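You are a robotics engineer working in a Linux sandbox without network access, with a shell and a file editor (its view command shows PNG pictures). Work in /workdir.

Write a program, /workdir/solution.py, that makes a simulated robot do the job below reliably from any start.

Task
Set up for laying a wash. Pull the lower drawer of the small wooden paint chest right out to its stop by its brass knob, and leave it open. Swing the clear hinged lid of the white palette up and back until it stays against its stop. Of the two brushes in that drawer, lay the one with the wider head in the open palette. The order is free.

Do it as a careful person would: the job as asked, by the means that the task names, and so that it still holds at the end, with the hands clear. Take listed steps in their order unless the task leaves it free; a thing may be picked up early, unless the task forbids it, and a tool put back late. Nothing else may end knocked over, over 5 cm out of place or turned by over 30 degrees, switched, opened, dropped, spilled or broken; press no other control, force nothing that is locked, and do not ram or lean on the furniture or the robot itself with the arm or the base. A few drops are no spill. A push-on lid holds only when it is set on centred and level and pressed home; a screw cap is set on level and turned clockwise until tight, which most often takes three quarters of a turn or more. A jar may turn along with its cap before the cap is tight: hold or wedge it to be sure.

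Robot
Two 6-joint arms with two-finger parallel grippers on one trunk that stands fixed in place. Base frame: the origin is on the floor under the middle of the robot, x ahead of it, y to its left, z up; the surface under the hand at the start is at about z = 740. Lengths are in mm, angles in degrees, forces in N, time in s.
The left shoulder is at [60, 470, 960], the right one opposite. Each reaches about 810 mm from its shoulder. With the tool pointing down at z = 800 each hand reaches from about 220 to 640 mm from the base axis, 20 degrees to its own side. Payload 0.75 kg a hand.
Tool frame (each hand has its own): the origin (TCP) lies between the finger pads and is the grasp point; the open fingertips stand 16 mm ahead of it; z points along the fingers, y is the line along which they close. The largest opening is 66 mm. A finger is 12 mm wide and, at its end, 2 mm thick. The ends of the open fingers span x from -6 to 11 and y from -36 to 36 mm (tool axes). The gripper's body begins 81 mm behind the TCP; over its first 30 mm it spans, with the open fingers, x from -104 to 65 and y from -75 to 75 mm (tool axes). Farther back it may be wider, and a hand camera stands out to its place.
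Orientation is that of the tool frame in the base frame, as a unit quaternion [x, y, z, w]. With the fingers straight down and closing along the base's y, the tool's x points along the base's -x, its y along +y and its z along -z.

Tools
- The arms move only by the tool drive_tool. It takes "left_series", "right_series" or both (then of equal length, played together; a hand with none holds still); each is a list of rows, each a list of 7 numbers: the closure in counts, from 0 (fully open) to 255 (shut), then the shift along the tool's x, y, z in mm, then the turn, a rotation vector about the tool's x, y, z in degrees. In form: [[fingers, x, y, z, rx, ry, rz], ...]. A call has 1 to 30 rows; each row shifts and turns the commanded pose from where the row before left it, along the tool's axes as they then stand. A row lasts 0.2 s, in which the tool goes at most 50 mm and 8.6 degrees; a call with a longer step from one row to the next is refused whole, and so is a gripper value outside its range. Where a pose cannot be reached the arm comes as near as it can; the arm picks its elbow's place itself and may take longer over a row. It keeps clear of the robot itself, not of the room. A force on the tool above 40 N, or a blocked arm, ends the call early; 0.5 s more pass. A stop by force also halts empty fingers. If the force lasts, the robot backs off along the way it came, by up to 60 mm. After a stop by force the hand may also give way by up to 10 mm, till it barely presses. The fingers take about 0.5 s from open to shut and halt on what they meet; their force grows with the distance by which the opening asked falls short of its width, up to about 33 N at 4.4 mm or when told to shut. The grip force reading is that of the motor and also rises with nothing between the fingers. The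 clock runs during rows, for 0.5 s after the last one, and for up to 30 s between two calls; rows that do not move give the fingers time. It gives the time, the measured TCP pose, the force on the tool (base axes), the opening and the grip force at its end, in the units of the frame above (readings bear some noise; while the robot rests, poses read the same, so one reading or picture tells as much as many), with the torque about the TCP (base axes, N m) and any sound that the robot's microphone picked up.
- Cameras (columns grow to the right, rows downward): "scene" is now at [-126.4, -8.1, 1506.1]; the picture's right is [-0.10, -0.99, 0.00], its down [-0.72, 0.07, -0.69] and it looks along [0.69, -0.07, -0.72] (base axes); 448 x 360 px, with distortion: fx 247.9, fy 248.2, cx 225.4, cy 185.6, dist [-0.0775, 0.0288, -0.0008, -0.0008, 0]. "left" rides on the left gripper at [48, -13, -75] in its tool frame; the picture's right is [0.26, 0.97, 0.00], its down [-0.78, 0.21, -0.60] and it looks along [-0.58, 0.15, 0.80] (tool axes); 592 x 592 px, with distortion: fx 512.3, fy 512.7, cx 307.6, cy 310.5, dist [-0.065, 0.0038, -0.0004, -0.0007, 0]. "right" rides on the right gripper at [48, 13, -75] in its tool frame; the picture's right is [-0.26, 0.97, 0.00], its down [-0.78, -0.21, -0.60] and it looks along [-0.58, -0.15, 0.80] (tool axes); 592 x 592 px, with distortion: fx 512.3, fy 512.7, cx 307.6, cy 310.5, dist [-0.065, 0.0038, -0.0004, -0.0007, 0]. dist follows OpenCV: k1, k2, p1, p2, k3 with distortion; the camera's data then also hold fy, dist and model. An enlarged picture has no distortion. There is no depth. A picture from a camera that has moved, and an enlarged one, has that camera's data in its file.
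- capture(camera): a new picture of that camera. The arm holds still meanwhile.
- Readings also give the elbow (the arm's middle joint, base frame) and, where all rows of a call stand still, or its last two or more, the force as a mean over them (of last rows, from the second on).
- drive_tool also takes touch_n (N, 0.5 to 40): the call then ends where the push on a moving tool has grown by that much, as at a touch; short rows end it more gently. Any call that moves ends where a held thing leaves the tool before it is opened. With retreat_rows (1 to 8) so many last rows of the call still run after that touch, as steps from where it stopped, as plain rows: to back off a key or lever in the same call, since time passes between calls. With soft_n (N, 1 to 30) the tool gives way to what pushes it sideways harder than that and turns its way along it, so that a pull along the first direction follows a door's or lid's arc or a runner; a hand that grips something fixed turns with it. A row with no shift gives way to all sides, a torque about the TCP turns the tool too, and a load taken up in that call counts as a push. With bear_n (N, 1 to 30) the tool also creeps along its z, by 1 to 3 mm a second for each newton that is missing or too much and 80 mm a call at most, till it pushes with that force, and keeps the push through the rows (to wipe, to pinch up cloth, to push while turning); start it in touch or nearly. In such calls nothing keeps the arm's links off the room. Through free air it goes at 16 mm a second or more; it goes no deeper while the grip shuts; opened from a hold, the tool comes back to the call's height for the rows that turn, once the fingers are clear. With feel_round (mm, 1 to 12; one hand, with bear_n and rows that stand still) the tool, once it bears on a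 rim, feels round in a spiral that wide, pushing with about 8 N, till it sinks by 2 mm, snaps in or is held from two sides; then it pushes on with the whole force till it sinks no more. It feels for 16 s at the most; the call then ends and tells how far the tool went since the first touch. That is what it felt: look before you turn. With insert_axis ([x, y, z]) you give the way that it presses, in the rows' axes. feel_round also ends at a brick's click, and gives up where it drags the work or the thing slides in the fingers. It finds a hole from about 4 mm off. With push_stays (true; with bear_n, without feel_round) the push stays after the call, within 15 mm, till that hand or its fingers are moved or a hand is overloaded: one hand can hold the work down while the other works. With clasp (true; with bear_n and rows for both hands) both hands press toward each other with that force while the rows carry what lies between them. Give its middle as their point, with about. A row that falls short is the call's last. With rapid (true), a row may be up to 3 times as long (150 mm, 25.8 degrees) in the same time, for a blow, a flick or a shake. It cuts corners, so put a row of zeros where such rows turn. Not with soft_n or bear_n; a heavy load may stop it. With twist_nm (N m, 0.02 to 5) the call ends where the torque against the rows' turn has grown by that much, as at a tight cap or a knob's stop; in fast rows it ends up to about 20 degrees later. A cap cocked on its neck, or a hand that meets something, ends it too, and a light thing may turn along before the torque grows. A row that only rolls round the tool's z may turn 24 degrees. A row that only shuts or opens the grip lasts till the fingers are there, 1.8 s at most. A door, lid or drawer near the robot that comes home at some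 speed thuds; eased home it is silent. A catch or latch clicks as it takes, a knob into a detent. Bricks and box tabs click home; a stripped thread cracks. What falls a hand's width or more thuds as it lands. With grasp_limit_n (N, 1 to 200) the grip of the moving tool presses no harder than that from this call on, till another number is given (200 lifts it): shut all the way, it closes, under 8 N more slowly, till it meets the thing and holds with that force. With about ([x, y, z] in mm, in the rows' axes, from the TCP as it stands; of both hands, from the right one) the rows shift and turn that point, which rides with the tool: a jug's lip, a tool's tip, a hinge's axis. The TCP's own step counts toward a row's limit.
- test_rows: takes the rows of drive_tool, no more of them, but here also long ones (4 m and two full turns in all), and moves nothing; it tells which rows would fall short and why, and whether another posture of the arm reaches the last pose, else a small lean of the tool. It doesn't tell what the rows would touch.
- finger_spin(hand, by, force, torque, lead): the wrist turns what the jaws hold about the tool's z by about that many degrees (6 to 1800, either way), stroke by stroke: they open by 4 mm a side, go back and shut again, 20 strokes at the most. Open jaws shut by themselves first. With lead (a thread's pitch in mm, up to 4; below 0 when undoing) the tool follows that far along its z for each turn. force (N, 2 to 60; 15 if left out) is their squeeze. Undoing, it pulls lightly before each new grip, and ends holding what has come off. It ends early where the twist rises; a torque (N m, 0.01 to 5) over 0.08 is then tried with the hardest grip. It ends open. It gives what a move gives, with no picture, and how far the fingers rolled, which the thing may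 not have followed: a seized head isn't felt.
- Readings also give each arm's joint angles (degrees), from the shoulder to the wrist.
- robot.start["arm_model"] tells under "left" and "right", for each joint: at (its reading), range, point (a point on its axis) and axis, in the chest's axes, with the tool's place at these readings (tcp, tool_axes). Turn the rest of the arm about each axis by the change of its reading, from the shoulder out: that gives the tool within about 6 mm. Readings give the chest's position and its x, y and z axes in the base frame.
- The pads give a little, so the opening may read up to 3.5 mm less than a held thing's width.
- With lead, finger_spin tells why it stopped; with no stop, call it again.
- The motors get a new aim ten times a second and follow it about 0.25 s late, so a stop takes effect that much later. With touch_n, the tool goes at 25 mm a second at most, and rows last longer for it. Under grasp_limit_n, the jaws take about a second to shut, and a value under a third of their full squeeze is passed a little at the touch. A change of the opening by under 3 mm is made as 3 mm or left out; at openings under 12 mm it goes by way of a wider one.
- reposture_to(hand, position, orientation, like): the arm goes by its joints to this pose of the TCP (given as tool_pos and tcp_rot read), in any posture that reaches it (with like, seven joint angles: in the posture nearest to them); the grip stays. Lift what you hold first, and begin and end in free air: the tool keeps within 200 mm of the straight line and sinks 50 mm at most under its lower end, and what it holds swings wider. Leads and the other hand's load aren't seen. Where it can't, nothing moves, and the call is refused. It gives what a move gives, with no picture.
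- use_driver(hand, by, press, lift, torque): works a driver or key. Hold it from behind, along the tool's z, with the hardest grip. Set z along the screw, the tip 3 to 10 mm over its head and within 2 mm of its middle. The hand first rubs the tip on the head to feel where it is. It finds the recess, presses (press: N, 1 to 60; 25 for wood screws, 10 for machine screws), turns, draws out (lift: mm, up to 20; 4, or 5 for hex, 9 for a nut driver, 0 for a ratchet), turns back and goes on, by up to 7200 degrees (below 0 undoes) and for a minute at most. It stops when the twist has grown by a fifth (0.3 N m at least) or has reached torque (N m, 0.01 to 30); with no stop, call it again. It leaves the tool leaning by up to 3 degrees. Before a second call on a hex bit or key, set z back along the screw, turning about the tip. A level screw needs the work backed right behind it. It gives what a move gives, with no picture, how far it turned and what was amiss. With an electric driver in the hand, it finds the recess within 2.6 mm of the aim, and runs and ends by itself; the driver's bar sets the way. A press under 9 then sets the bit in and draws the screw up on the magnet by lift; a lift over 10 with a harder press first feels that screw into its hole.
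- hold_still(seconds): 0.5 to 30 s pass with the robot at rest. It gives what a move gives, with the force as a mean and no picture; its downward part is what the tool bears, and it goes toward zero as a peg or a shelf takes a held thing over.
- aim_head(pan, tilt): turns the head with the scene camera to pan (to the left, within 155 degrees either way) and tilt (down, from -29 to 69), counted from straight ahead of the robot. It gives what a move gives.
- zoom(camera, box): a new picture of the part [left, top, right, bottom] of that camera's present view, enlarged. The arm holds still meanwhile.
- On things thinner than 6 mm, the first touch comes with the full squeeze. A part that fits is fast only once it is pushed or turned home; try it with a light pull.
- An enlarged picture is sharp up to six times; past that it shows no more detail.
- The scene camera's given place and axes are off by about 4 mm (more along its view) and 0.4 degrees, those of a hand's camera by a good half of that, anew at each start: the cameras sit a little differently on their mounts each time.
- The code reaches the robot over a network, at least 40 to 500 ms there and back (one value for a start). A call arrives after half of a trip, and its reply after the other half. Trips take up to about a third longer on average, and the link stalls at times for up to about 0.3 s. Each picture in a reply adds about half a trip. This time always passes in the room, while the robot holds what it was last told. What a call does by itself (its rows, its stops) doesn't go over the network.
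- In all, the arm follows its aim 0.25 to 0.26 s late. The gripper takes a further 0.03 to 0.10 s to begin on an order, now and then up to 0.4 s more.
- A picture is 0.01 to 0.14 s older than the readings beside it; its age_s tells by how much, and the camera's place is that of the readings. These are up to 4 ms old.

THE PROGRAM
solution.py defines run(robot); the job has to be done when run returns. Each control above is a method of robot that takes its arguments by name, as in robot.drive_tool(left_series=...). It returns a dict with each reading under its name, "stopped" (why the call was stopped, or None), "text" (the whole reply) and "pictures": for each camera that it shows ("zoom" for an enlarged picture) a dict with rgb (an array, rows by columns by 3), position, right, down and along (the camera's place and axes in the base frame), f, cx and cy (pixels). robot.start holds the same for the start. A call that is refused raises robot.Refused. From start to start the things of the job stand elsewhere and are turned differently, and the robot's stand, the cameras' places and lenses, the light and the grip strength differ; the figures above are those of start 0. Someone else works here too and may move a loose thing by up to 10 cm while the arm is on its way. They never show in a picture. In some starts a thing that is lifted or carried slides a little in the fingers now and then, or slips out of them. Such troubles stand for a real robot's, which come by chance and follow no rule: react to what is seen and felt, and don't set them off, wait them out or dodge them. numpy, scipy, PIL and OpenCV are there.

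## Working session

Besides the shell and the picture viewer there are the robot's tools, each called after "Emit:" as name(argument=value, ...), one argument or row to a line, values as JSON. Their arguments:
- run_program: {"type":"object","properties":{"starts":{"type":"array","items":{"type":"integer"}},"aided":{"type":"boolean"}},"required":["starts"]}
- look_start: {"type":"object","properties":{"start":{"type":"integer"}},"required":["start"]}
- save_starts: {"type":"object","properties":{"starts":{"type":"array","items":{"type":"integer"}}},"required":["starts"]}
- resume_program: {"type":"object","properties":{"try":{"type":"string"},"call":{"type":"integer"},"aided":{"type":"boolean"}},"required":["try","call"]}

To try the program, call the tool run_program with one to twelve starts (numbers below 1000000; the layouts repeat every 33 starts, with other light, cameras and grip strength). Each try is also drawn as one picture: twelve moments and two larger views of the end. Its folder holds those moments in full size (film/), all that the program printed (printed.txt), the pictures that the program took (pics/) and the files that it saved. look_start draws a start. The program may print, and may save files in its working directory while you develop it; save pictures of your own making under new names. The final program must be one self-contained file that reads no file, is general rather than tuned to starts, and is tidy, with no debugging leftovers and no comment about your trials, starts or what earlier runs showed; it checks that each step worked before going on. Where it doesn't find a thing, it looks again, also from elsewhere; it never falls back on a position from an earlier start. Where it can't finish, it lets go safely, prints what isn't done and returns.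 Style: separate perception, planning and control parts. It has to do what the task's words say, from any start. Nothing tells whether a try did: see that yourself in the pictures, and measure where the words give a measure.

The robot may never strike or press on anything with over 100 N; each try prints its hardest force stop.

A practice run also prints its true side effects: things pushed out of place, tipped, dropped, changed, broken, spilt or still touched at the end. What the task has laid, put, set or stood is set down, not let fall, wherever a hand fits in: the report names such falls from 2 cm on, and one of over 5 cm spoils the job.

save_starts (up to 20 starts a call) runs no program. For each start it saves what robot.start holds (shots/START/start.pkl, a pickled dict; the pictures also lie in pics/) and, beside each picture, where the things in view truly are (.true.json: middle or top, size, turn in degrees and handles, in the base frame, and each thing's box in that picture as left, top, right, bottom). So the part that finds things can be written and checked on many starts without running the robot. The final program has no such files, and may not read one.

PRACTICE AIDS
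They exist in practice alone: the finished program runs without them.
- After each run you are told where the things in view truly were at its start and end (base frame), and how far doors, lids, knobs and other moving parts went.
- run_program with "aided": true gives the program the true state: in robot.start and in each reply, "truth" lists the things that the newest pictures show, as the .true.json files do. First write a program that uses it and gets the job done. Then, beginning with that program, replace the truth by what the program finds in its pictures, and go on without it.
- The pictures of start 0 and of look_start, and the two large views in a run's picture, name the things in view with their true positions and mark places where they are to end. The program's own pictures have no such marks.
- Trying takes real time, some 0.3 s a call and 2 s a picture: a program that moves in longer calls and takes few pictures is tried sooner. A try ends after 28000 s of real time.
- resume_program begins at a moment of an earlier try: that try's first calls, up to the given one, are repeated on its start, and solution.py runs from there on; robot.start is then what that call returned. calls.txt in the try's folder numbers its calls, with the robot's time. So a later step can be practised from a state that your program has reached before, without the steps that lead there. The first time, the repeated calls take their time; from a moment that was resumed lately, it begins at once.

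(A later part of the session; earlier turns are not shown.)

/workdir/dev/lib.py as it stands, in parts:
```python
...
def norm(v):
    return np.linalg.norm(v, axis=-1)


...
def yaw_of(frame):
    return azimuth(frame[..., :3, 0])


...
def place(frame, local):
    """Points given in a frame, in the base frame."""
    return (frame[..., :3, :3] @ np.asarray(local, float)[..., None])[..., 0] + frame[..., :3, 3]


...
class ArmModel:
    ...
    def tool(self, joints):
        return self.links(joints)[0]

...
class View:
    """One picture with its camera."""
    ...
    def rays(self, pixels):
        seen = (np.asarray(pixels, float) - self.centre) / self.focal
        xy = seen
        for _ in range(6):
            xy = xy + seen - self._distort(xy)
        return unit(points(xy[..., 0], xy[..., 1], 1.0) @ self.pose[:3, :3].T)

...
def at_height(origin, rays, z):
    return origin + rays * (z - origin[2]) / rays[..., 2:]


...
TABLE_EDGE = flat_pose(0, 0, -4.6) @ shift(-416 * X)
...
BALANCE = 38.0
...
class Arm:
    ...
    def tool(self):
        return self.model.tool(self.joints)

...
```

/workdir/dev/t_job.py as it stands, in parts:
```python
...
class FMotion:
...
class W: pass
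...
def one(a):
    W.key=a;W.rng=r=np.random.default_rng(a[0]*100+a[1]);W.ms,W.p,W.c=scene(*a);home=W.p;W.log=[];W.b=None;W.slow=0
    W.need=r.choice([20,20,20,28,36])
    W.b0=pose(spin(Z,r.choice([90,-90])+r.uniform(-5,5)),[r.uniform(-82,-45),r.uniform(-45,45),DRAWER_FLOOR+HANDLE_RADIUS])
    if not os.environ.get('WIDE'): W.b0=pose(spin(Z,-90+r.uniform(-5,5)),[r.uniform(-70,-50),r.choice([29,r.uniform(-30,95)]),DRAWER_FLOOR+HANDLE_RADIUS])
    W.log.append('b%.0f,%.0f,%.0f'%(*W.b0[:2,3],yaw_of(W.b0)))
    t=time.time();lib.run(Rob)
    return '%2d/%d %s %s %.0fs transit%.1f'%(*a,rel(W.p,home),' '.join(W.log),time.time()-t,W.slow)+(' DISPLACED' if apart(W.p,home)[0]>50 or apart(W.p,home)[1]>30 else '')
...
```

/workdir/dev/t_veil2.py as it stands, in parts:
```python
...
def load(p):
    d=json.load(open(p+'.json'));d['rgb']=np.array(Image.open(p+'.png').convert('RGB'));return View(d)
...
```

View /tmp/m.png

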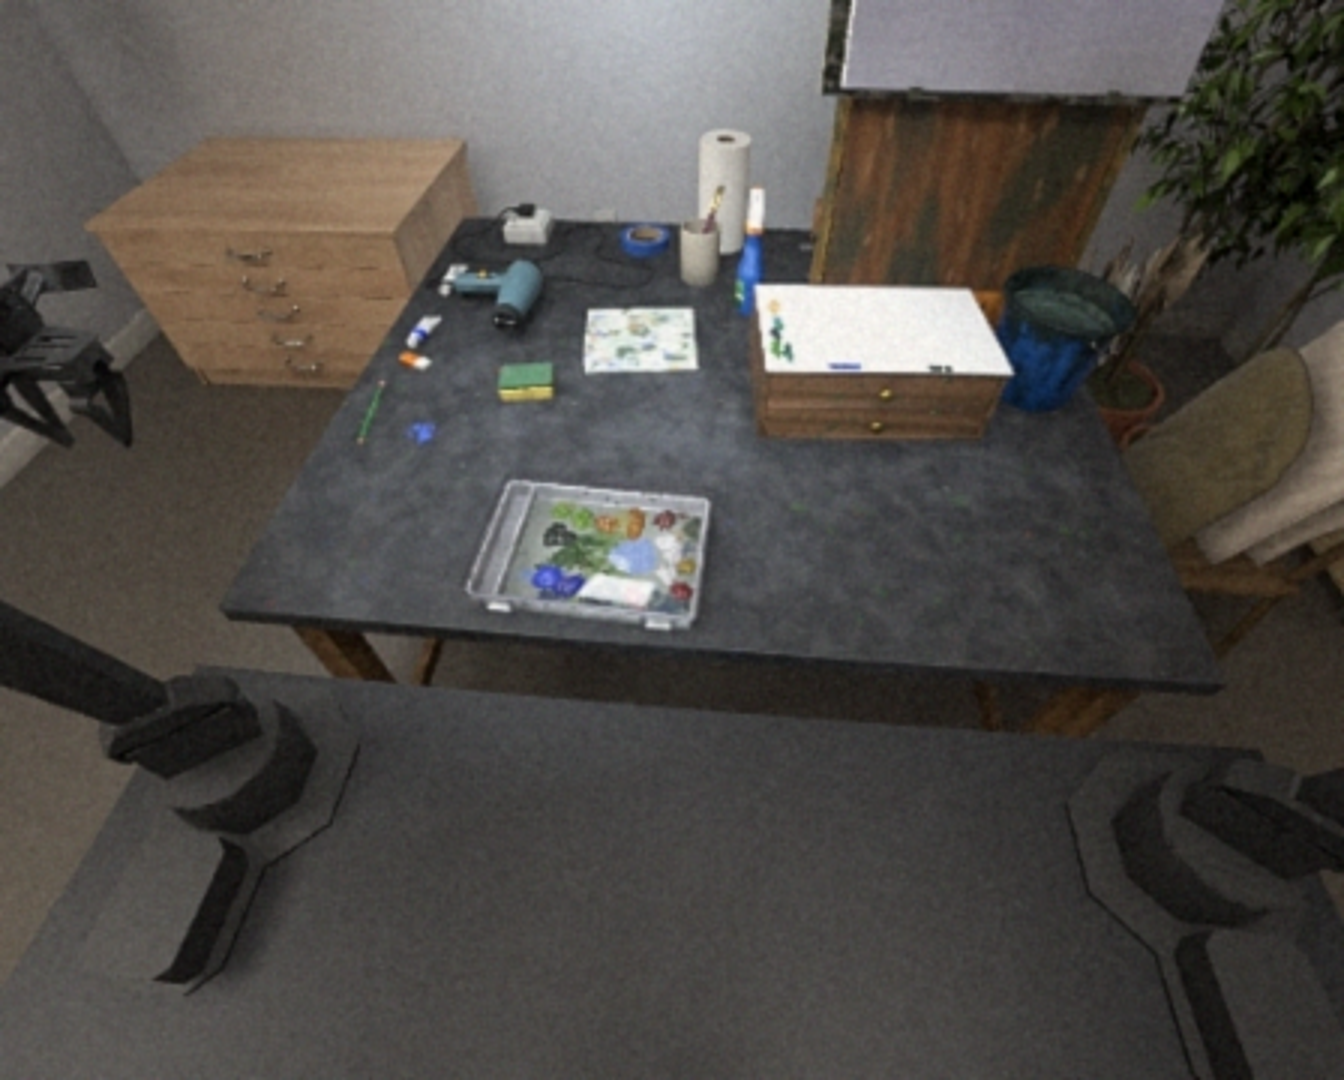

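```bash
cd /workdir/dev; cat > /tmp/c.py <<'E'
from lib import *
import json,cv2
from PIL import Image
d=json.load(open('../runs/109_start284/pics/008_scene.json'));d['rgb']=np.array(Image.open('../runs/109_start284/pics/008_scene.png').convert('RGB'));v=View(d)
import pickle
ch=pickle.load(open(sorted(__import__('glob').glob('../runs/110_start284/job*.pkl'))[0],'rb'))[0]['chest'];print(ch[:2,3],yaw_of(ch))
for p in ((222,607),(1222,686),(465,218)):
    s=at_height(v.position,v.rays(np.array(p)/3-.33),740);print(s.round(),place(np.linalg.inv(ch@TABLE_EDGE),s).round())
E
PYTHONPATH=. python3 /tmp/c.py
cat > t_over.py <<'E'
from t_job import *
f0=FMotion.follow
def f1(s,paths,*a,**k):
    j=W.job
    for n,p in paths.items():
        arm=s.arms[n]
        if arm is j.holder:
            who=[f.name for f in traceback.extract_stack() if f.filename.endswith('lib.py') and f.name in('pick','hand_over','move_brush','put_aside','park')][-1]
            q=np.vstack([arm.joints,p]);q=np.concatenate([np.linspace(a,b,20) for a,b in zip(q,q[1:])])
            c=place(np.linalg.inv(j.chest@TABLE_EDGE)@arm.model.tool(q)@np.linalg.inv(j.grip),[BALANCE,0,0])
            W.pts.setdefault(who,[]).append(c)
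    f0(s,paths,*a,**k)
FMotion.follow=FMotion.arrive=FMotion.travel=f1
def two(a):
    W.pts={};r=one(a);o=r[:5]+(' Done ' if 'Done.' in r and 'TROUBLE' not in r else r)+r.split()[-2]
    for k,v in W.pts.items():
        c=np.concatenate(v)
        if k!='pick': o+=' | %s x%.0f y%.0f..%.0f z%.0f end(%.0f,%.0f,%.0f) len%.0f'%(k[:4],c[:,0].min(),c[:,1].min(),c[:,1].max(),c[:,2].max(),*c[-1],norm(np.diff(c,axis=0)).sum())
    return o
if __name__=='__main__':
    from multiprocessing import Pool
    K=int(os.environ.get("K",1));K0=int(os.environ.get("K0",0))
    for r in Pool(2).imap(two,[(s,k) for s in [int(a) for a in sys.argv[1:]] or [i for i in range(33) if i not in(6,8)] for k in range(K0,K0+K)]): print(r,flush=True)
E
timeout 570 python3 t_over.py > /tmp/over_old.txt 2>&1; cat /tmp/over_old.txt
```

```text
 0/0  Done 10s | move x112 y-20..252 z1099 end(113,244,750) len896
 1/0  Done 27s | hand x77 y27..282 z1052 end(170,282,980) len697 | move x165 y246..402 z996 end(214,402,750) len549
 2/0  Done 21s | hand x26 y-39..243 z957 end(26,243,900) len589 | move x30 y231..393 z986 end(117,393,750) len565
 3/0  Done 25s | hand x93 y-42..227 z944 end(93,227,900) len543 | move x96 y221..440 z991 end(165,439,750) len594
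 4/0  Done 54s | move x111 y-28..328 z870 end(112,327,750) len551
 5/0  Done 30s | hand x178 y-48..267 z960 end(238,267,881) len565 | move x185 y262..467 z881 end(226,467,750) len336
 7/0  Done 33s | hand x-13 y-33..215 z1129 end(43,215,961) len1012 | move x22 y210..355 z962 end(154,355,750) len358
 9/0  Done 7s | move x170 y-32..359 z1023 end(195,328,750) len921
10/0  Done 4s | move x118 y-13..273 z906 end(119,250,750) len544
11/0  Done 25s | hand x-23 y-43..235 z958 end(-13,235,900) len689 | move x-13 y227..454 z987 end(176,453,750) len640
12/0  Done 22s | hand x98 y-66..287 z940 end(98,287,900) len569 | move x102 y282..465 z988 end(178,465,750) len577
13/0  Done 20s | hand x206 y52..199 z1045 end(235,192,900) len687 | move x188 y177..322 z969 end(188,322,750) len666
14/0  Done 17s | hand x188 y-26..292 z1013 end(194,292,947) len591 | move x195 y283..382 z948 end(222,381,750) len366
15/0  Done 21s | hand x86 y-48..203 z956 end(148,203,881) len649 | move x145 y173..421 z922 end(160,421,750) len600
16/0  Done 9s | move x122 y-79..303 z872 end(122,303,750) len579
17/0  Done 23s | move x88 y-95..398 z945 end(146,391,750) len887
18/0  Done 18s | hand x130 y-12..308 z983 end(130,308,933) len526 | move x132 y288..381 z974 end(254,381,750) len404
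19/0  Done 7s | move x189 y-23..307 z870 end(190,307,750) len490
20/0  Done 29s | hand x145 y-1..228 z1002 end(150,228,900) len829 | move x144 y208..424 z935 end(146,423,750) len660
21/0  Done 13s | move x167 y-25..207 z875 end(168,207,750) len423
22/0  Done 7s | move x117 y-26..257 z871 end(118,257,750) len485
23/0  Done 6s | move x171 y-13..284 z878 end(203,266,750) len524
24/0  Done 33s | hand x51 y-41..236 z972 end(51,236,881) len706 | move x56 y232..427 z1009 end(146,427,750) len611
25/0  Done 5s | move x145 y-25..196 z871 end(146,196,750) len430
26/0  Done 11s | move x92 y-26..231 z869 end(94,231,750) len477
27/0  Done 24s | hand x183 y7..227 z945 end(183,227,900) len455 | move x187 y222..465 z948 end(190,463,750) len483
28/0  Done 25s | hand x52 y-49..184 z952 end(52,184,881) len672 | move x55 y177..381 z973 end(148,381,750) len584
29/0  Done 24s | hand x79 y-30..237 z963 end(112,237,900) len656 | move x109 y218..410 z899 end(203,408,750) len635
30/0  Done 9s | move x162 y-24..301 z869 end(162,301,750) len494
31/0  Done 15s | hand x21 y-73..235 z1027 end(57,235,900) len932 | move x52 y204..394 z917 end(221,392,750) len614
32/0  Done 30s | hand x-4 y-62..216 z1052 end(44,216,961) len753 | move x33 y210..355 z962 end(198,355,750) len378Traceback (most recent call last):
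  File "/tmp/c.py", line 1, in <module>
    from lib import *
  File "/workdir/dev/lib.py", line 10, in <module>
    import cv2
ModuleNotFoundError: No module named 'cv2'
```

```bash
cd /workdir; wc -l src/*.py solution.py; cmp solution.py bak/solution_ctx13b.py && echo same; diff -r src bak/ctx13b && echo srcsame
```

```text
   206 src/0_geometry.py
   416 src/1_perception.py
   652 src/2_planning.py
   189 src/3_control.py
   584 src/4_job.py
  2023 solution.py
  4070 total
same
srcsame
```

```bash
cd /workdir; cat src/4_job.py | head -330
```

```text
# ======================================================================================
# The job
# ======================================================================================

HEAD_POSES = ((5, 52), (35, 55), (-25, 52), (5, 40))
PRY_FORCE = 20.0
HARDEST_PRY = 38.0
SHOVE_FORCE = 5.0
FLOOR_FORCE = 5.0
NEARLY_OUT = DRAWER_TRAVEL - 15
TROUBLES_IN_A_ROW = 8


class Job:
    """Looks at the scene, does the next step that is missing, and looks again."""

    def __init__(self, robot):
        self.motion = Motion(robot)
        self.arms = self.motion.arms
        self.eyes = Eyes(robot)
        self.pry_force = PRY_FORCE
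        self.palette = self.home = self.chest = self.board = self.paints = self.veiled = self.brush = None
        self.holder = self.grip = self.stop_seen = None
        self.lid_angle = self.travel = self.press_down = self.shoves = self.returns = 0
        self.unlatched = self.pulled = False
        self.narrow = []

    # ---- getting about ----

    @property
    def models(self):
        return {name: arm.model for name, arm in self.arms.items()}

    def other(self, arm):
        return next(other for other in self.arms.values() if other is not arm)

    def furniture(self):
        return furniture(self.chest, self.travel)

    def things(self):
        return TRUNK if self.home is None else [*self.furniture(), *palette_boxes(self.palette, self.lid_angle)]

    def obstacles(self, arm):
        return [*ROOM, *self.things(), *arm_boxes(self.other(arm).model, self.other(arm).joints)]

    def go(self, arm, joints):
        load = place(np.linalg.inv(self.grip), BRUSH_OUTLINE) if arm is self.holder else NO_LOAD
        for waypoint in plan_transit(arm.model, arm.joints, joints, arm.width, self.obstacles(arm), load):
            self.motion.travel({arm.name: waypoint}, 28)

    def begin(self, move, opening=None):
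        if move.score == -np.inf:
            raise Trouble("the next move is out of reach")
        if opening is not None:
            self.motion.jaws(move.name, opening)
        self.go(self.arms[move.name], move.joints[0])

    def park(self):
        for arm in self.arms.values():
            if abs(arm.joints - parked(arm.model)).max() > 8:
                self.go(arm, parked(arm.model))

    def withdraw(self):
        """After a trouble, takes the fingers back from whatever they are at."""
        if self.holder and not holds_brush(self.holder.width):
            self.holder = None
        for arm in self.arms.values():
            if arm is not self.holder and arm.opening == 0:
                self.motion.jaws(arm.name, arm.width + 14)
            for _ in range(3):
                with contextlib.suppress(Trouble):
                    escape = plan_escape(arm.model, arm.joints, arm.width, self.obstacles(arm))
                    self.motion.arrive({arm.name: escape}, 8, within=20)
                    break

    # ---- looking ----

    def palette_view(self, palette):
        return self.eyes.close_up(palette, (-135, -185, RIM_Z), (135, 185, RIM_Z))

    def paint_colours(self):
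        return vividness(self.palette_view(self.palette), self.palette)

    def board_view(self):
        return self.eyes.close_up(self.chest, (-70, -130, BOARD_Z), (320, 270, BOARD_Z))

    def look_from_hand(self, spot):
        arm = self.other(self.holder) if self.holder else self.arms["left" if spot[1] > 0 else "right"]
        for joints in plan_looks(arm.model, spot, 330, self.obstacles(arm), 2):
            self.motion.jaws(arm.name, FULL_OPENING)
            self.go(arm, joints)
            yield self.eyes.from_hand(arm)

    def find_palette(self):
        """Looks where the palette was, then at every light rectangle off the chest. Once known, its paints tell it."""
        def guesses():
            if self.palette is not None:
                yield self.palette
            for frame in light_rectangles(self.eyes.overview(), TRAY_HALF + 3, RIM_Z - 6):
                if gaps(place(frame, [RIM_Z * Z]), chest_boxes(self.chest)).min() > 0:
                    yield frame

        for guess in guesses():
            if self.paints is None:
                palette, share = fit_tray(self.palette_view(guess), guess)
            else:
                guess = track_paint(self.paints, self.palette_view(guess), guess)
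                palette, share = (None, 0) if guess is None else fit_rim(self.palette_view(guess), guess, (6, 3))
            note("share", share, guess, palette)
            if share > 0.5:
                return palette
        raise Trouble("the palette is not to be seen")

    def find_chest(self):
        for board in light_rectangles(self.eyes.overview(), BOARD_HALF, BOARD_Z):
            guess = board @ shift(-BOARD_MIDDLE * X)
            chest = fit_chest(self.eyes.close_up(guess, (0, -200, TABLE_Z), (20, 200, BOARD_Z)), guess)
            if chest is not None:
                return chest
        raise Trouble("the paint chest is not to be seen")

    def follow_chest(self):
        before, self.board = self.board, self.board_view()
        self.chest = track_chest(before, self.board, self.chest)

    def follow_lid(self):
        """A lid that is off the paints, but was not taken all the way to its stop, stands about upright."""
        if self.veiled is not None:
            self.lid_angle = max(self.lid_angle, LID_UPRIGHT) if is_unveiled(self.paint_colours(), self.veiled) else 0

    def follow_drawer(self):
        """A drawer whose knob does not show through the open lid is taken to stand as it was last seen or felt."""
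        travel = measure_travel(self.eyes.close_up(self.chest, (-200, -90, KNOB_Z), (40, 90, KNOB_Z)), self.chest)
        if travel is not None:
            self.travel = travel
            if self.pulled:
                self.stop_seen = self.stop_seen or travel
                self.pulled = travel > max(NEARLY_OUT, self.stop_seen - 4)
                note("stop", self.travel, self.stop_seen)

    def wide_brush(self, brushes, floor):
        """The wide one of the brushes on one floor, or None. A ferrule cannot be measured on every ground; but once
        the wide brush has been picked up, it is the one in the palette, or the other one where the narrow one lies."""
        if floor == DRAWER_FLOOR and len(brushes) > 1 and not self.narrow:
            self.narrow = brushes[1:]
        others = [brush for brush in brushes if is_new(brush.frame, self.narrow)]
        if self.grip is None or (floor != TRAY_FLOOR and len(others) == len(brushes)):
            others = [brush for brush in others if floor != TRAY_FLOOR and is_wide(brush)]
        return others[0].frame if others else None

    def find_brush(self):
        """Looks in the drawer and in the palette, from the head and then from a hand, and last over the table."""
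        def from_head(spot):
            return [self.eyes.close_up(shift(spot), (-170, -190, 0), (170, 190, 0))]

        likely = [place(self.chest, [-50, 0, DRAWER_FLOOR]), place(self.palette, TRAY_FLOOR * Z)]
        table = place(self.chest @ TABLE_EDGE, points(*grid((120, 320), (200, 0, 400, -200, 600)), TABLE_Z))
        for spots, look in ((likely, from_head), (likely, self.look_from_hand), (table, from_head)):
            for spot in spots:
                for view in look(spot):
                    brushes = [brush for brush in find_brushes(view, shift(spot + HANDLE_RADIUS * Z), 200)
                               if floor_at(brush.frame[:3, 3], self.palette, self.chest) == spot[2]]
                    note("brush", spot[2], *[[b.frame, b.width] for b in brushes])
                    wide = self.wide_brush(brushes, spot[2])
                    if wide is not None:
                        return wide
        raise Trouble("the wide brush is not to be seen")

    def first_look(self):
        for pan, tilt in HEAD_POSES:
            self.eyes.turn(pan, tilt)
            with contextlib.suppress(Trouble):
                self.chest = self.find_chest()
                self.palette = self.find_palette()
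                self.home, self.paints = self.palette, paint_features(self.palette_view(self.palette), self.palette)
                return
        raise Trouble("the palette and the paint chest are not both to be seen")

    def survey(self):
        """Sees where everything is and how far the job has got."""
        self.park()
        if self.home is None:
            self.first_look()
        self.palette = self.find_palette()
        self.follow_lid()
        if self.travel < 5:
            with contextlib.suppress(Trouble):
                self.chest = self.find_chest()
            self.board = self.board_view()
        else:
            self.follow_chest()
        self.follow_drawer()
        note("survey", self.palette, self.chest, self.lid_angle, self.travel)
        self.brush = None
        if self.travel > NEARLY_OUT and self.lid_angle == LID_STOP and not self.holder:
            self.brush = self.find_brush()
            self.park()

    def calibrate(self):
        """Learns where the fingers of one arm truly are, from pictures of the palette."""
        arm = next(arm for arm in self.arms.values() if arm.model is arm.nominal)
        looks = []
        for joints in plan_looks(arm.nominal, place(self.palette, RIM_Z * Z), 330, self.obstacles(arm), 6):
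            self.go(arm, joints)
            looks.append((arm.joints, self.eyes.picture(arm.name)))
        self.park()
        self.confirm_palette()
        model, share = fit_arm(arm.name, looks, self.paints, self.palette)
        note("cal", share)
        if share < 0.55:
            raise Trouble(f"the {arm.name} hand's pictures of the palette do not agree")
        arm.model = model

    # ---- the palette ----

    def confirm_palette(self, within=5.0):
        """Makes sure that the tray lies level where it did; gives the little that it has shifted."""
        view = self.palette_view(self.palette)
        guess = track_paint(self.paints, view, self.palette)
        palette, share = fit_rim(view, self.palette) if guess is None else fit_rim(view, guess, (6, 3))
        note("confirm", share, mismatch(palette, self.palette), guess is not None and mismatch(guess, self.palette))
        if share < 0.25 or mismatch(palette, self.palette) > within or is_tipped(self.paints, view, palette):
            raise Trouble("the palette does not lie as it did")
        return (palette - self.palette)[:3, 3]

    def approach(self, moves):
        for move in sorted(moves, key=score_of):
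            self.begin(move, FULL_OPENING)
        self.confirm_palette()
        self.motion.arrive(at(moves, 1))
        self.confirm_palette()

    def squeeze(self, moves, stage, force, pace=4):
        """Both hands press toward each other while they go through a part of their moves."""
        paths = at(moves, stage)
        front, rear = (self.arms[name].model.tool(end) for name, end in ends_of(paths).items())
        across = unit((rear - front)[:3, 3] * [1, 1, 0])
        self.motion.follow(paths, pace, dict(zip(paths, force * np.array([1.1 * across - 0.05 * Z, -0.9 * across]))))

    def clasp(self, moves, force):
        self.approach(moves)
        self.squeeze(moves, 2, 0.15 * force)
        self.motion.rest(moves[1].name)
        self.squeeze(moves, 2, force)

    def unclasp(self, moves, on, off, above):
        self.squeeze(moves, on, 0)
        self.motion.arrive(at(moves, off), 6, within=5)
        self.motion.arrive(at(moves, above), within=10)

    def worth_shoving(self, goal):
        """Each further shove toward a goal needs a better reason."""
        return mismatch(goal, self.palette) > 3 + 3 * self.shoves

    def drag(self, move):
        self.approach([move])
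        self.motion.follow(at([move], [2, 3, 4]), 4)
        note("tab", self.motion.miss(move.name, move.joints[4]))
        if abs(self.motion.jaws(move.name, 0) - TAB_WIDTH) > 4:
            raise Trouble("the fingers missed the lid's tab")
        note("hold", self.arms[move.name].width)
        self.motion.arrive(at([move], slice(5, -2)), 6, within=3)
        self.motion.jaws(move.name, FULL_OPENING)
        self.motion.arrive(at([move], [-2, -1]), 6, within=10)

    def nudge(self, move):
        note("nudge", move)
        self.approach([move])
        self.motion.arrive(at([move], slice(2, -2)), 5, within=5)
        self.motion.arrive(at([move], [-2, -1]), 6, within=10)

    def shove(self, goal):
        moves = plan_shove(self.models, self.palette, goal, self.furniture())
        note("shove", goal, moves)
        if len(moves) == 1:
            self.drag(*moves)
        else:
            self.clasp(moves, SHOVE_FORCE)
            self.squeeze(moves, slice(3, -2), SHOVE_FORCE, 6)
            self.unclasp(moves, -3, -2, -1)
        self.shoves += 1

    def pry(self):
        """Undoes the catch. If the tray has risen with the lid, it is set down, and the next time is harder."""
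        moves = plan_pry(self.models, self.palette, self.furniture(), self.pry_force)
        note("pry", moves, self.pry_force, [m.joints[2:-2, 2].min() for m in moves])
        try:
            self.clasp(moves, 0.6 * self.pry_force)
            self.squeeze(moves, 3, 0.9 * self.pry_force)
            self.squeeze(moves, 4, self.pry_force)
            self.squeeze(moves, 5, self.pry_force)
        except Overload:
            self.pry_force -= 3
            raise
        self.pry_force = min(self.pry_force + 8, HARDEST_PRY)
        self.squeeze(moves, 5, SHOVE_FORCE)
        self.unlatched, self.shoves = not is_tipped(self.paints, self.palette_view(self.palette), self.palette), 0
        if self.unlatched:
            self.unclasp(moves, -3, -2, -1)
        else:
            self.unclasp(moves, [4, 3, 2], 1, 0)

    def unlatch(self):
        end = plan_open_place(self.models, self.palette, self.home, self.chest, self.furniture())
        spot = plan_pry_place(self.models, self.palette, end, self.chest, self.furniture(), self.pry_force)
        if self.worth_shoving(spot):
            self.shove(spot)
        else:
            self.pry()

    @contextlib.contextmanager
    def else_lower_lid(self, lift, stage):
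        """On a trouble, the hand that bears the lid goes back the way it came."""
        try:
            yield
        except Trouble:
            self.lid_angle = 0
            self.motion.arrive(at(lift, slice(stage - 1, 0, -1)), 5, within=5)
            raise

    def swing(self):
        """Swings the lid to its stop. If the tray rises with it, the catch still holds."""
        moves = plan_swing(self.models, self.palette, self.furniture())
        note("swing", moves)
        if total(moves) == -np.inf:
            raise Trouble("no arm can follow the lid")
        lift, last = moves[:1], moves[-1:]
        self.veiled = self.paint_colours()
        self.approach(lift)
        self.unlatched = False
```

```bash
cd /workdir; sed -n 331,600p src/4_job.py
```

```text
        self.motion.arrive(at(lift, 2), 6)
        for stage in (3, 4):
            self.motion.follow(at(lift, stage), 6)
            with self.else_lower_lid(lift, stage):
                self.confirm_palette(16)
        self.motion.follow(at(lift, slice(5, -1)), 10)
        if len(moves) > 1:
            self.lid_angle = lid_angle_at(self.palette, self.arms[lift[0].name].tool) - 5
            with contextlib.suppress(Trouble):
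                last = [displaced(self.models[last[0].name], last[0], self.confirm_palette(40))]
            with self.else_lower_lid(lift, -2):
                self.begin(last[0], FULL_OPENING)
                self.motion.arrive(at(last, 1))
            self.motion.follow(at(last, slice(2, 6)), 8)
            self.motion.arrive(at(lift, -1), 8, within=10)
            self.motion.follow(at(last, slice(6, -1)), 10)
        self.lid_angle = LID_STOP
        self.motion.arrive(at(last, -1), 8, within=10)

    def tip_back(self):
        move = plan_tip_back(self.models, self.palette, self.furniture())
        note("tip", move)
        self.approach([move])
        self.motion.follow(at([move], slice(2, -1)), 10)
        self.lid_angle = LID_STOP
        self.motion.arrive(at([move], -1), 8, within=10)

    def open_up(self):
        """Makes room for the lid and the drawer if need be, and opens the one that had better come first."""
        spot = plan_open_place(self.models, self.palette, self.home, self.chest, self.furniture())
        if self.worth_shoving(spot):
            self.shove(spot)
        elif not self.pulled and plan_opening(self.models, self.palette, self.chest)[0]:
            self.pull()
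        else:
            self.swing()

    def work_on_lid(self):
        """A palette that has got to where it can neither be opened nor held is first nudged back."""
        try:
            (self.open_up if self.unlatched else self.unlatch)()
        except Impasse:
            move = plan_nudge(self.models, self.palette, self.home, self.furniture())
            if move is None:
                raise
            self.nudge(move)

    def put_back(self):
        self.returns += 1
        move = plan_return(self.models, self.palette, self.home, self.chest, self.furniture())
        self.begin(move, BRUSH_OPENING)
        self.motion.arrive(at([move], 0))
        self.confirm_palette()
        self.motion.arrive(at([move], 1), 7, within=2)
        if abs(self.motion.jaws(move.name, 0) - TRAY_WALL) > 2.5:
            raise Trouble("the fingers missed the palette's wall")
        note("tow", move, self.arms[move.name].width)
        self.motion.arrive(at([move], [2, 3, 4]), 5, within=3)
        self.motion.jaws(move.name, BRUSH_OPENING)
        self.motion.arrive(at([move], -1), 7, within=10)

    # ---- the drawer ----

    def take_knob(self):
        move = plan_pull(self.models, self.chest, self.travel, [*TRUNK, *palette_boxes(self.palette, self.lid_angle)])
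        arm = self.arms[move.name]
        self.begin(move, KNOB_OPENING)
        self.motion.arrive(at([move], 0))
        expected = place(self.chest, [-self.travel, 0, KNOB_Z])
        knob = find_knob(self.eyes.from_hand(arm), expected)
        if knob is None:
            raise Trouble("the knob is not where it was")
        self.confirm_palette()
        move = displaced(arm.model, move, knob - expected)
        self.motion.arrive(at([move], 1), 7)
        if abs(self.motion.jaws(arm.name, 0) - KNOB_SIZE) > 5:
            raise Trouble("the fingers missed the knob")
        note("knob", move, knob - expected)
        return move

    def draw_to_stop(self, move):
        """Pulls until the light chest begins to come along, or the hand gets no farther.
        If the chest comes along early, the next pull bears down on the knob to keep it in place."""
        def depth():
            return place(np.linalg.inv(self.chest), arm.tool[:3, 3])[0]

        arm, chests, travels = self.arms[move.name], [self.chest], [self.travel]
        shut = depth() + self.travel
        for stage in range(2, len(PULLS) + 1):
            try:
                self.motion.follow(at([move], stage), 8, {arm.name: -self.press_down * Z})
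            finally:
                self.follow_chest()
                travels.append(shut - depth())
                self.travel = min(travels[-1], DRAWER_TRAVEL)
            note("pulling", stage, travels[-1], mismatch(self.chest, chests[0]), arm.width)
            if self.travel < NEARLY_OUT:
                chests.append(self.chest)
            elif mismatch(self.chest, chests[-1]) > 1.5 or (stage > 6 and travels[-1] - travels[-3] < 2):
                return
            if mismatch(self.chest, chests[0]) > 15:
                self.press_down += 8
                raise Trouble("the chest came along with its drawer")
        raise Trouble("the drawer has not come to its stop")

    def pull(self):
        """A drawer that was already out, and tears its knob from the fingers, is at its stop too."""
        move = self.take_knob()
        with contextlib.suppress(Slip) if self.travel > NEARLY_OUT else contextlib.nullcontext():
            self.draw_to_stop(move)
        with contextlib.suppress(Slip):
            self.motion.rest(move.name)
        self.motion.jaws(move.name, KNOB_OPENING)
        self.travel, self.pulled, self.stop_seen = DRAWER_TRAVEL, True, None
        self.motion.arrive(at([move], [-2, -1]), 8, within=10)

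    # ---- the brush ----

    def check_hold(self, arm):
        note("hold", arm.name, arm.width)
        if not holds_brush(arm.width):
            raise Trouble("the brush is not between the fingers")

    def pick(self):
        grip, move = plan_pick(self.models, self.brush, self.palette, self.things())
        arm = self.arms[move.name]
        self.begin(move, FULL_OPENING)
        self.motion.arrive(at([move], 0))
        aside = sight_handle(self.eyes.from_hand(arm), self.brush, station_of(grip))
        note("pick", move, aside)
        if aside is None:
            raise Trouble("the brush is not where it was")
        moves = [displaced(arm.model, move, aside * self.brush[:3, 1])]
        self.motion.jaws(arm.name, BRUSH_OPENING)
        self.motion.arrive(at(moves, [1, 2]), 8)
        self.motion.follow(at(moves, 3), 5, {arm.name: -FLOOR_FORCE * Z})
        note("floor", self.motion.miss(arm.name, moves[0].joints[3]))
        self.motion.jaws(arm.name, 0)
        self.check_hold(arm)
        self.holder, self.grip = arm, grip
        self.motion.follow(at(moves, [2, 1, 0]), 8)
        self.check_hold(arm)

    def confirm_grip(self):
        """Makes sure that the brush sits in the fingers as it did; if not, learns how it sits now."""
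        tool = self.holder.tool
        grip = sight_grip(self.eyes.close_up(tool, (-130, 0, -110), (130, 0, 130)), tool, self.grip)
        note("grip", grip is not None and place(self.grip @ np.linalg.inv(grip), points([0, 70], 0, 0)).ravel())
        if grip is not None and has_slid(self.grip, grip):
            self.grip = grip
            raise Trouble("the brush has slid in the fingers")

    def hand_over(self):
        giver, taker = self.holder, self.other(self.holder)
        grip, (give, take) = plan_meeting(giver.model, self.grip, taker.model, self.palette,
                                          self.eyes.wide.position, self.things())
        note("meet", give, take)
        self.begin(give)
        self.motion.arrive(at([give], 1))
        self.begin(take, KNOB_OPENING)
        self.check_hold(giver)
        self.confirm_grip()
        self.motion.arrive(at([take], 1), 7)
        if not holds_brush(self.motion.jaws(taker.name, 0)):
            self.leave()
            raise Trouble("the other hand missed the brush")
        self.holder, self.grip = taker, grip
        self.motion.jaws(giver.name, KNOB_OPENING)
        self.motion.arrive(at([give], 0), 8, within=10)
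        self.go(giver, parked(giver.model))

    def set_down(self, move):
        self.check_hold(self.holder)
        self.motion.arrive(at([move], [1, 2]), 8)
        self.motion.arrive(at([move], 3), 5, within=5)
        note("down", self.motion.miss(move.name, move.joints[3]))
        self.motion.jaws(move.name, BRUSH_OPENING)
        self.holder = None
        self.motion.arrive(at([move], [2, 1, 0]), 8, within=10)

    def put_aside(self):
        move = plan_put_aside(self.holder.model, self.grip, self.chest, self.things())
        self.begin(move)
        self.set_down(move)

    def move_brush(self):
        if not self.holder:
            self.pick()
        if plan_lay(self.holder.model, self.grip, self.palette, self.things()).score < EASY_SCORE:
            self.hand_over()
        move = plan_lay(self.holder.model, self.grip, self.palette, self.things())
        note("lay", move)
        self.begin(move)
        self.confirm_palette()
        self.set_down(move)

    # ---- the whole ----

    @property
    def laid(self):
        return self.brush is not None and lies_in_tray(self.brush, self.palette)

    @property
    def in_place(self):
        """Whether the palette lies near its own place, and its lid, if open, leans on nothing."""
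        cramped = self.lid_angle and room_to_open(self.palette, self.chest) < -10
        return self.home is None or not (cramped or has_strayed(self.palette, self.home))

    def missing(self):
        parts = {"the lid is not open": self.lid_angle == LID_STOP,
                 "the drawer is not at its stop": self.pulled,
                 "the wide brush is not in the palette": self.laid,
                 "the palette is not back in its place": self.in_place}
        return [text for text, done in parts.items() if not done]

    def next_step(self):
        if any(arm.model is arm.nominal for arm in self.arms.values()):
            return self.calibrate
        if self.holder:
            return self.move_brush if self.lid_angle == LID_STOP else self.put_aside
        if self.lid_angle < LID_STOP:
            return self.tip_back if self.lid_angle else self.work_on_lid
        if not self.in_place and (self.returns < 3 or (self.pulled and self.laid)):
            return self.put_back
        return self.move_brush if self.travel > NEARLY_OUT and not self.laid else self.pull

    def leave(self):
        self.withdraw()
        if self.holder:
            self.put_aside()
        self.park()


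def run(robot):
    job = Job(robot)
    troubles = 0
    for _ in range(30):
        try:
            if troubles:
                job.withdraw()
            job.survey()
            if not job.missing() or troubles == TROUBLES_IN_A_ROW:
                break
            job.next_step()()
            troubles = 0
        except (Trouble, robot.Refused) as trouble:
            print("Trouble:", trouble)
            note("TROUBLE", trouble)
            troubles += 1
            if troubles > TROUBLES_IN_A_ROW or isinstance(trouble, Impasse):
                break
    with contextlib.suppress(Trouble, robot.Refused):
        job.leave()
    print("Not done: " + "; ".join(job.missing()) if job.missing() else "Done.")
```

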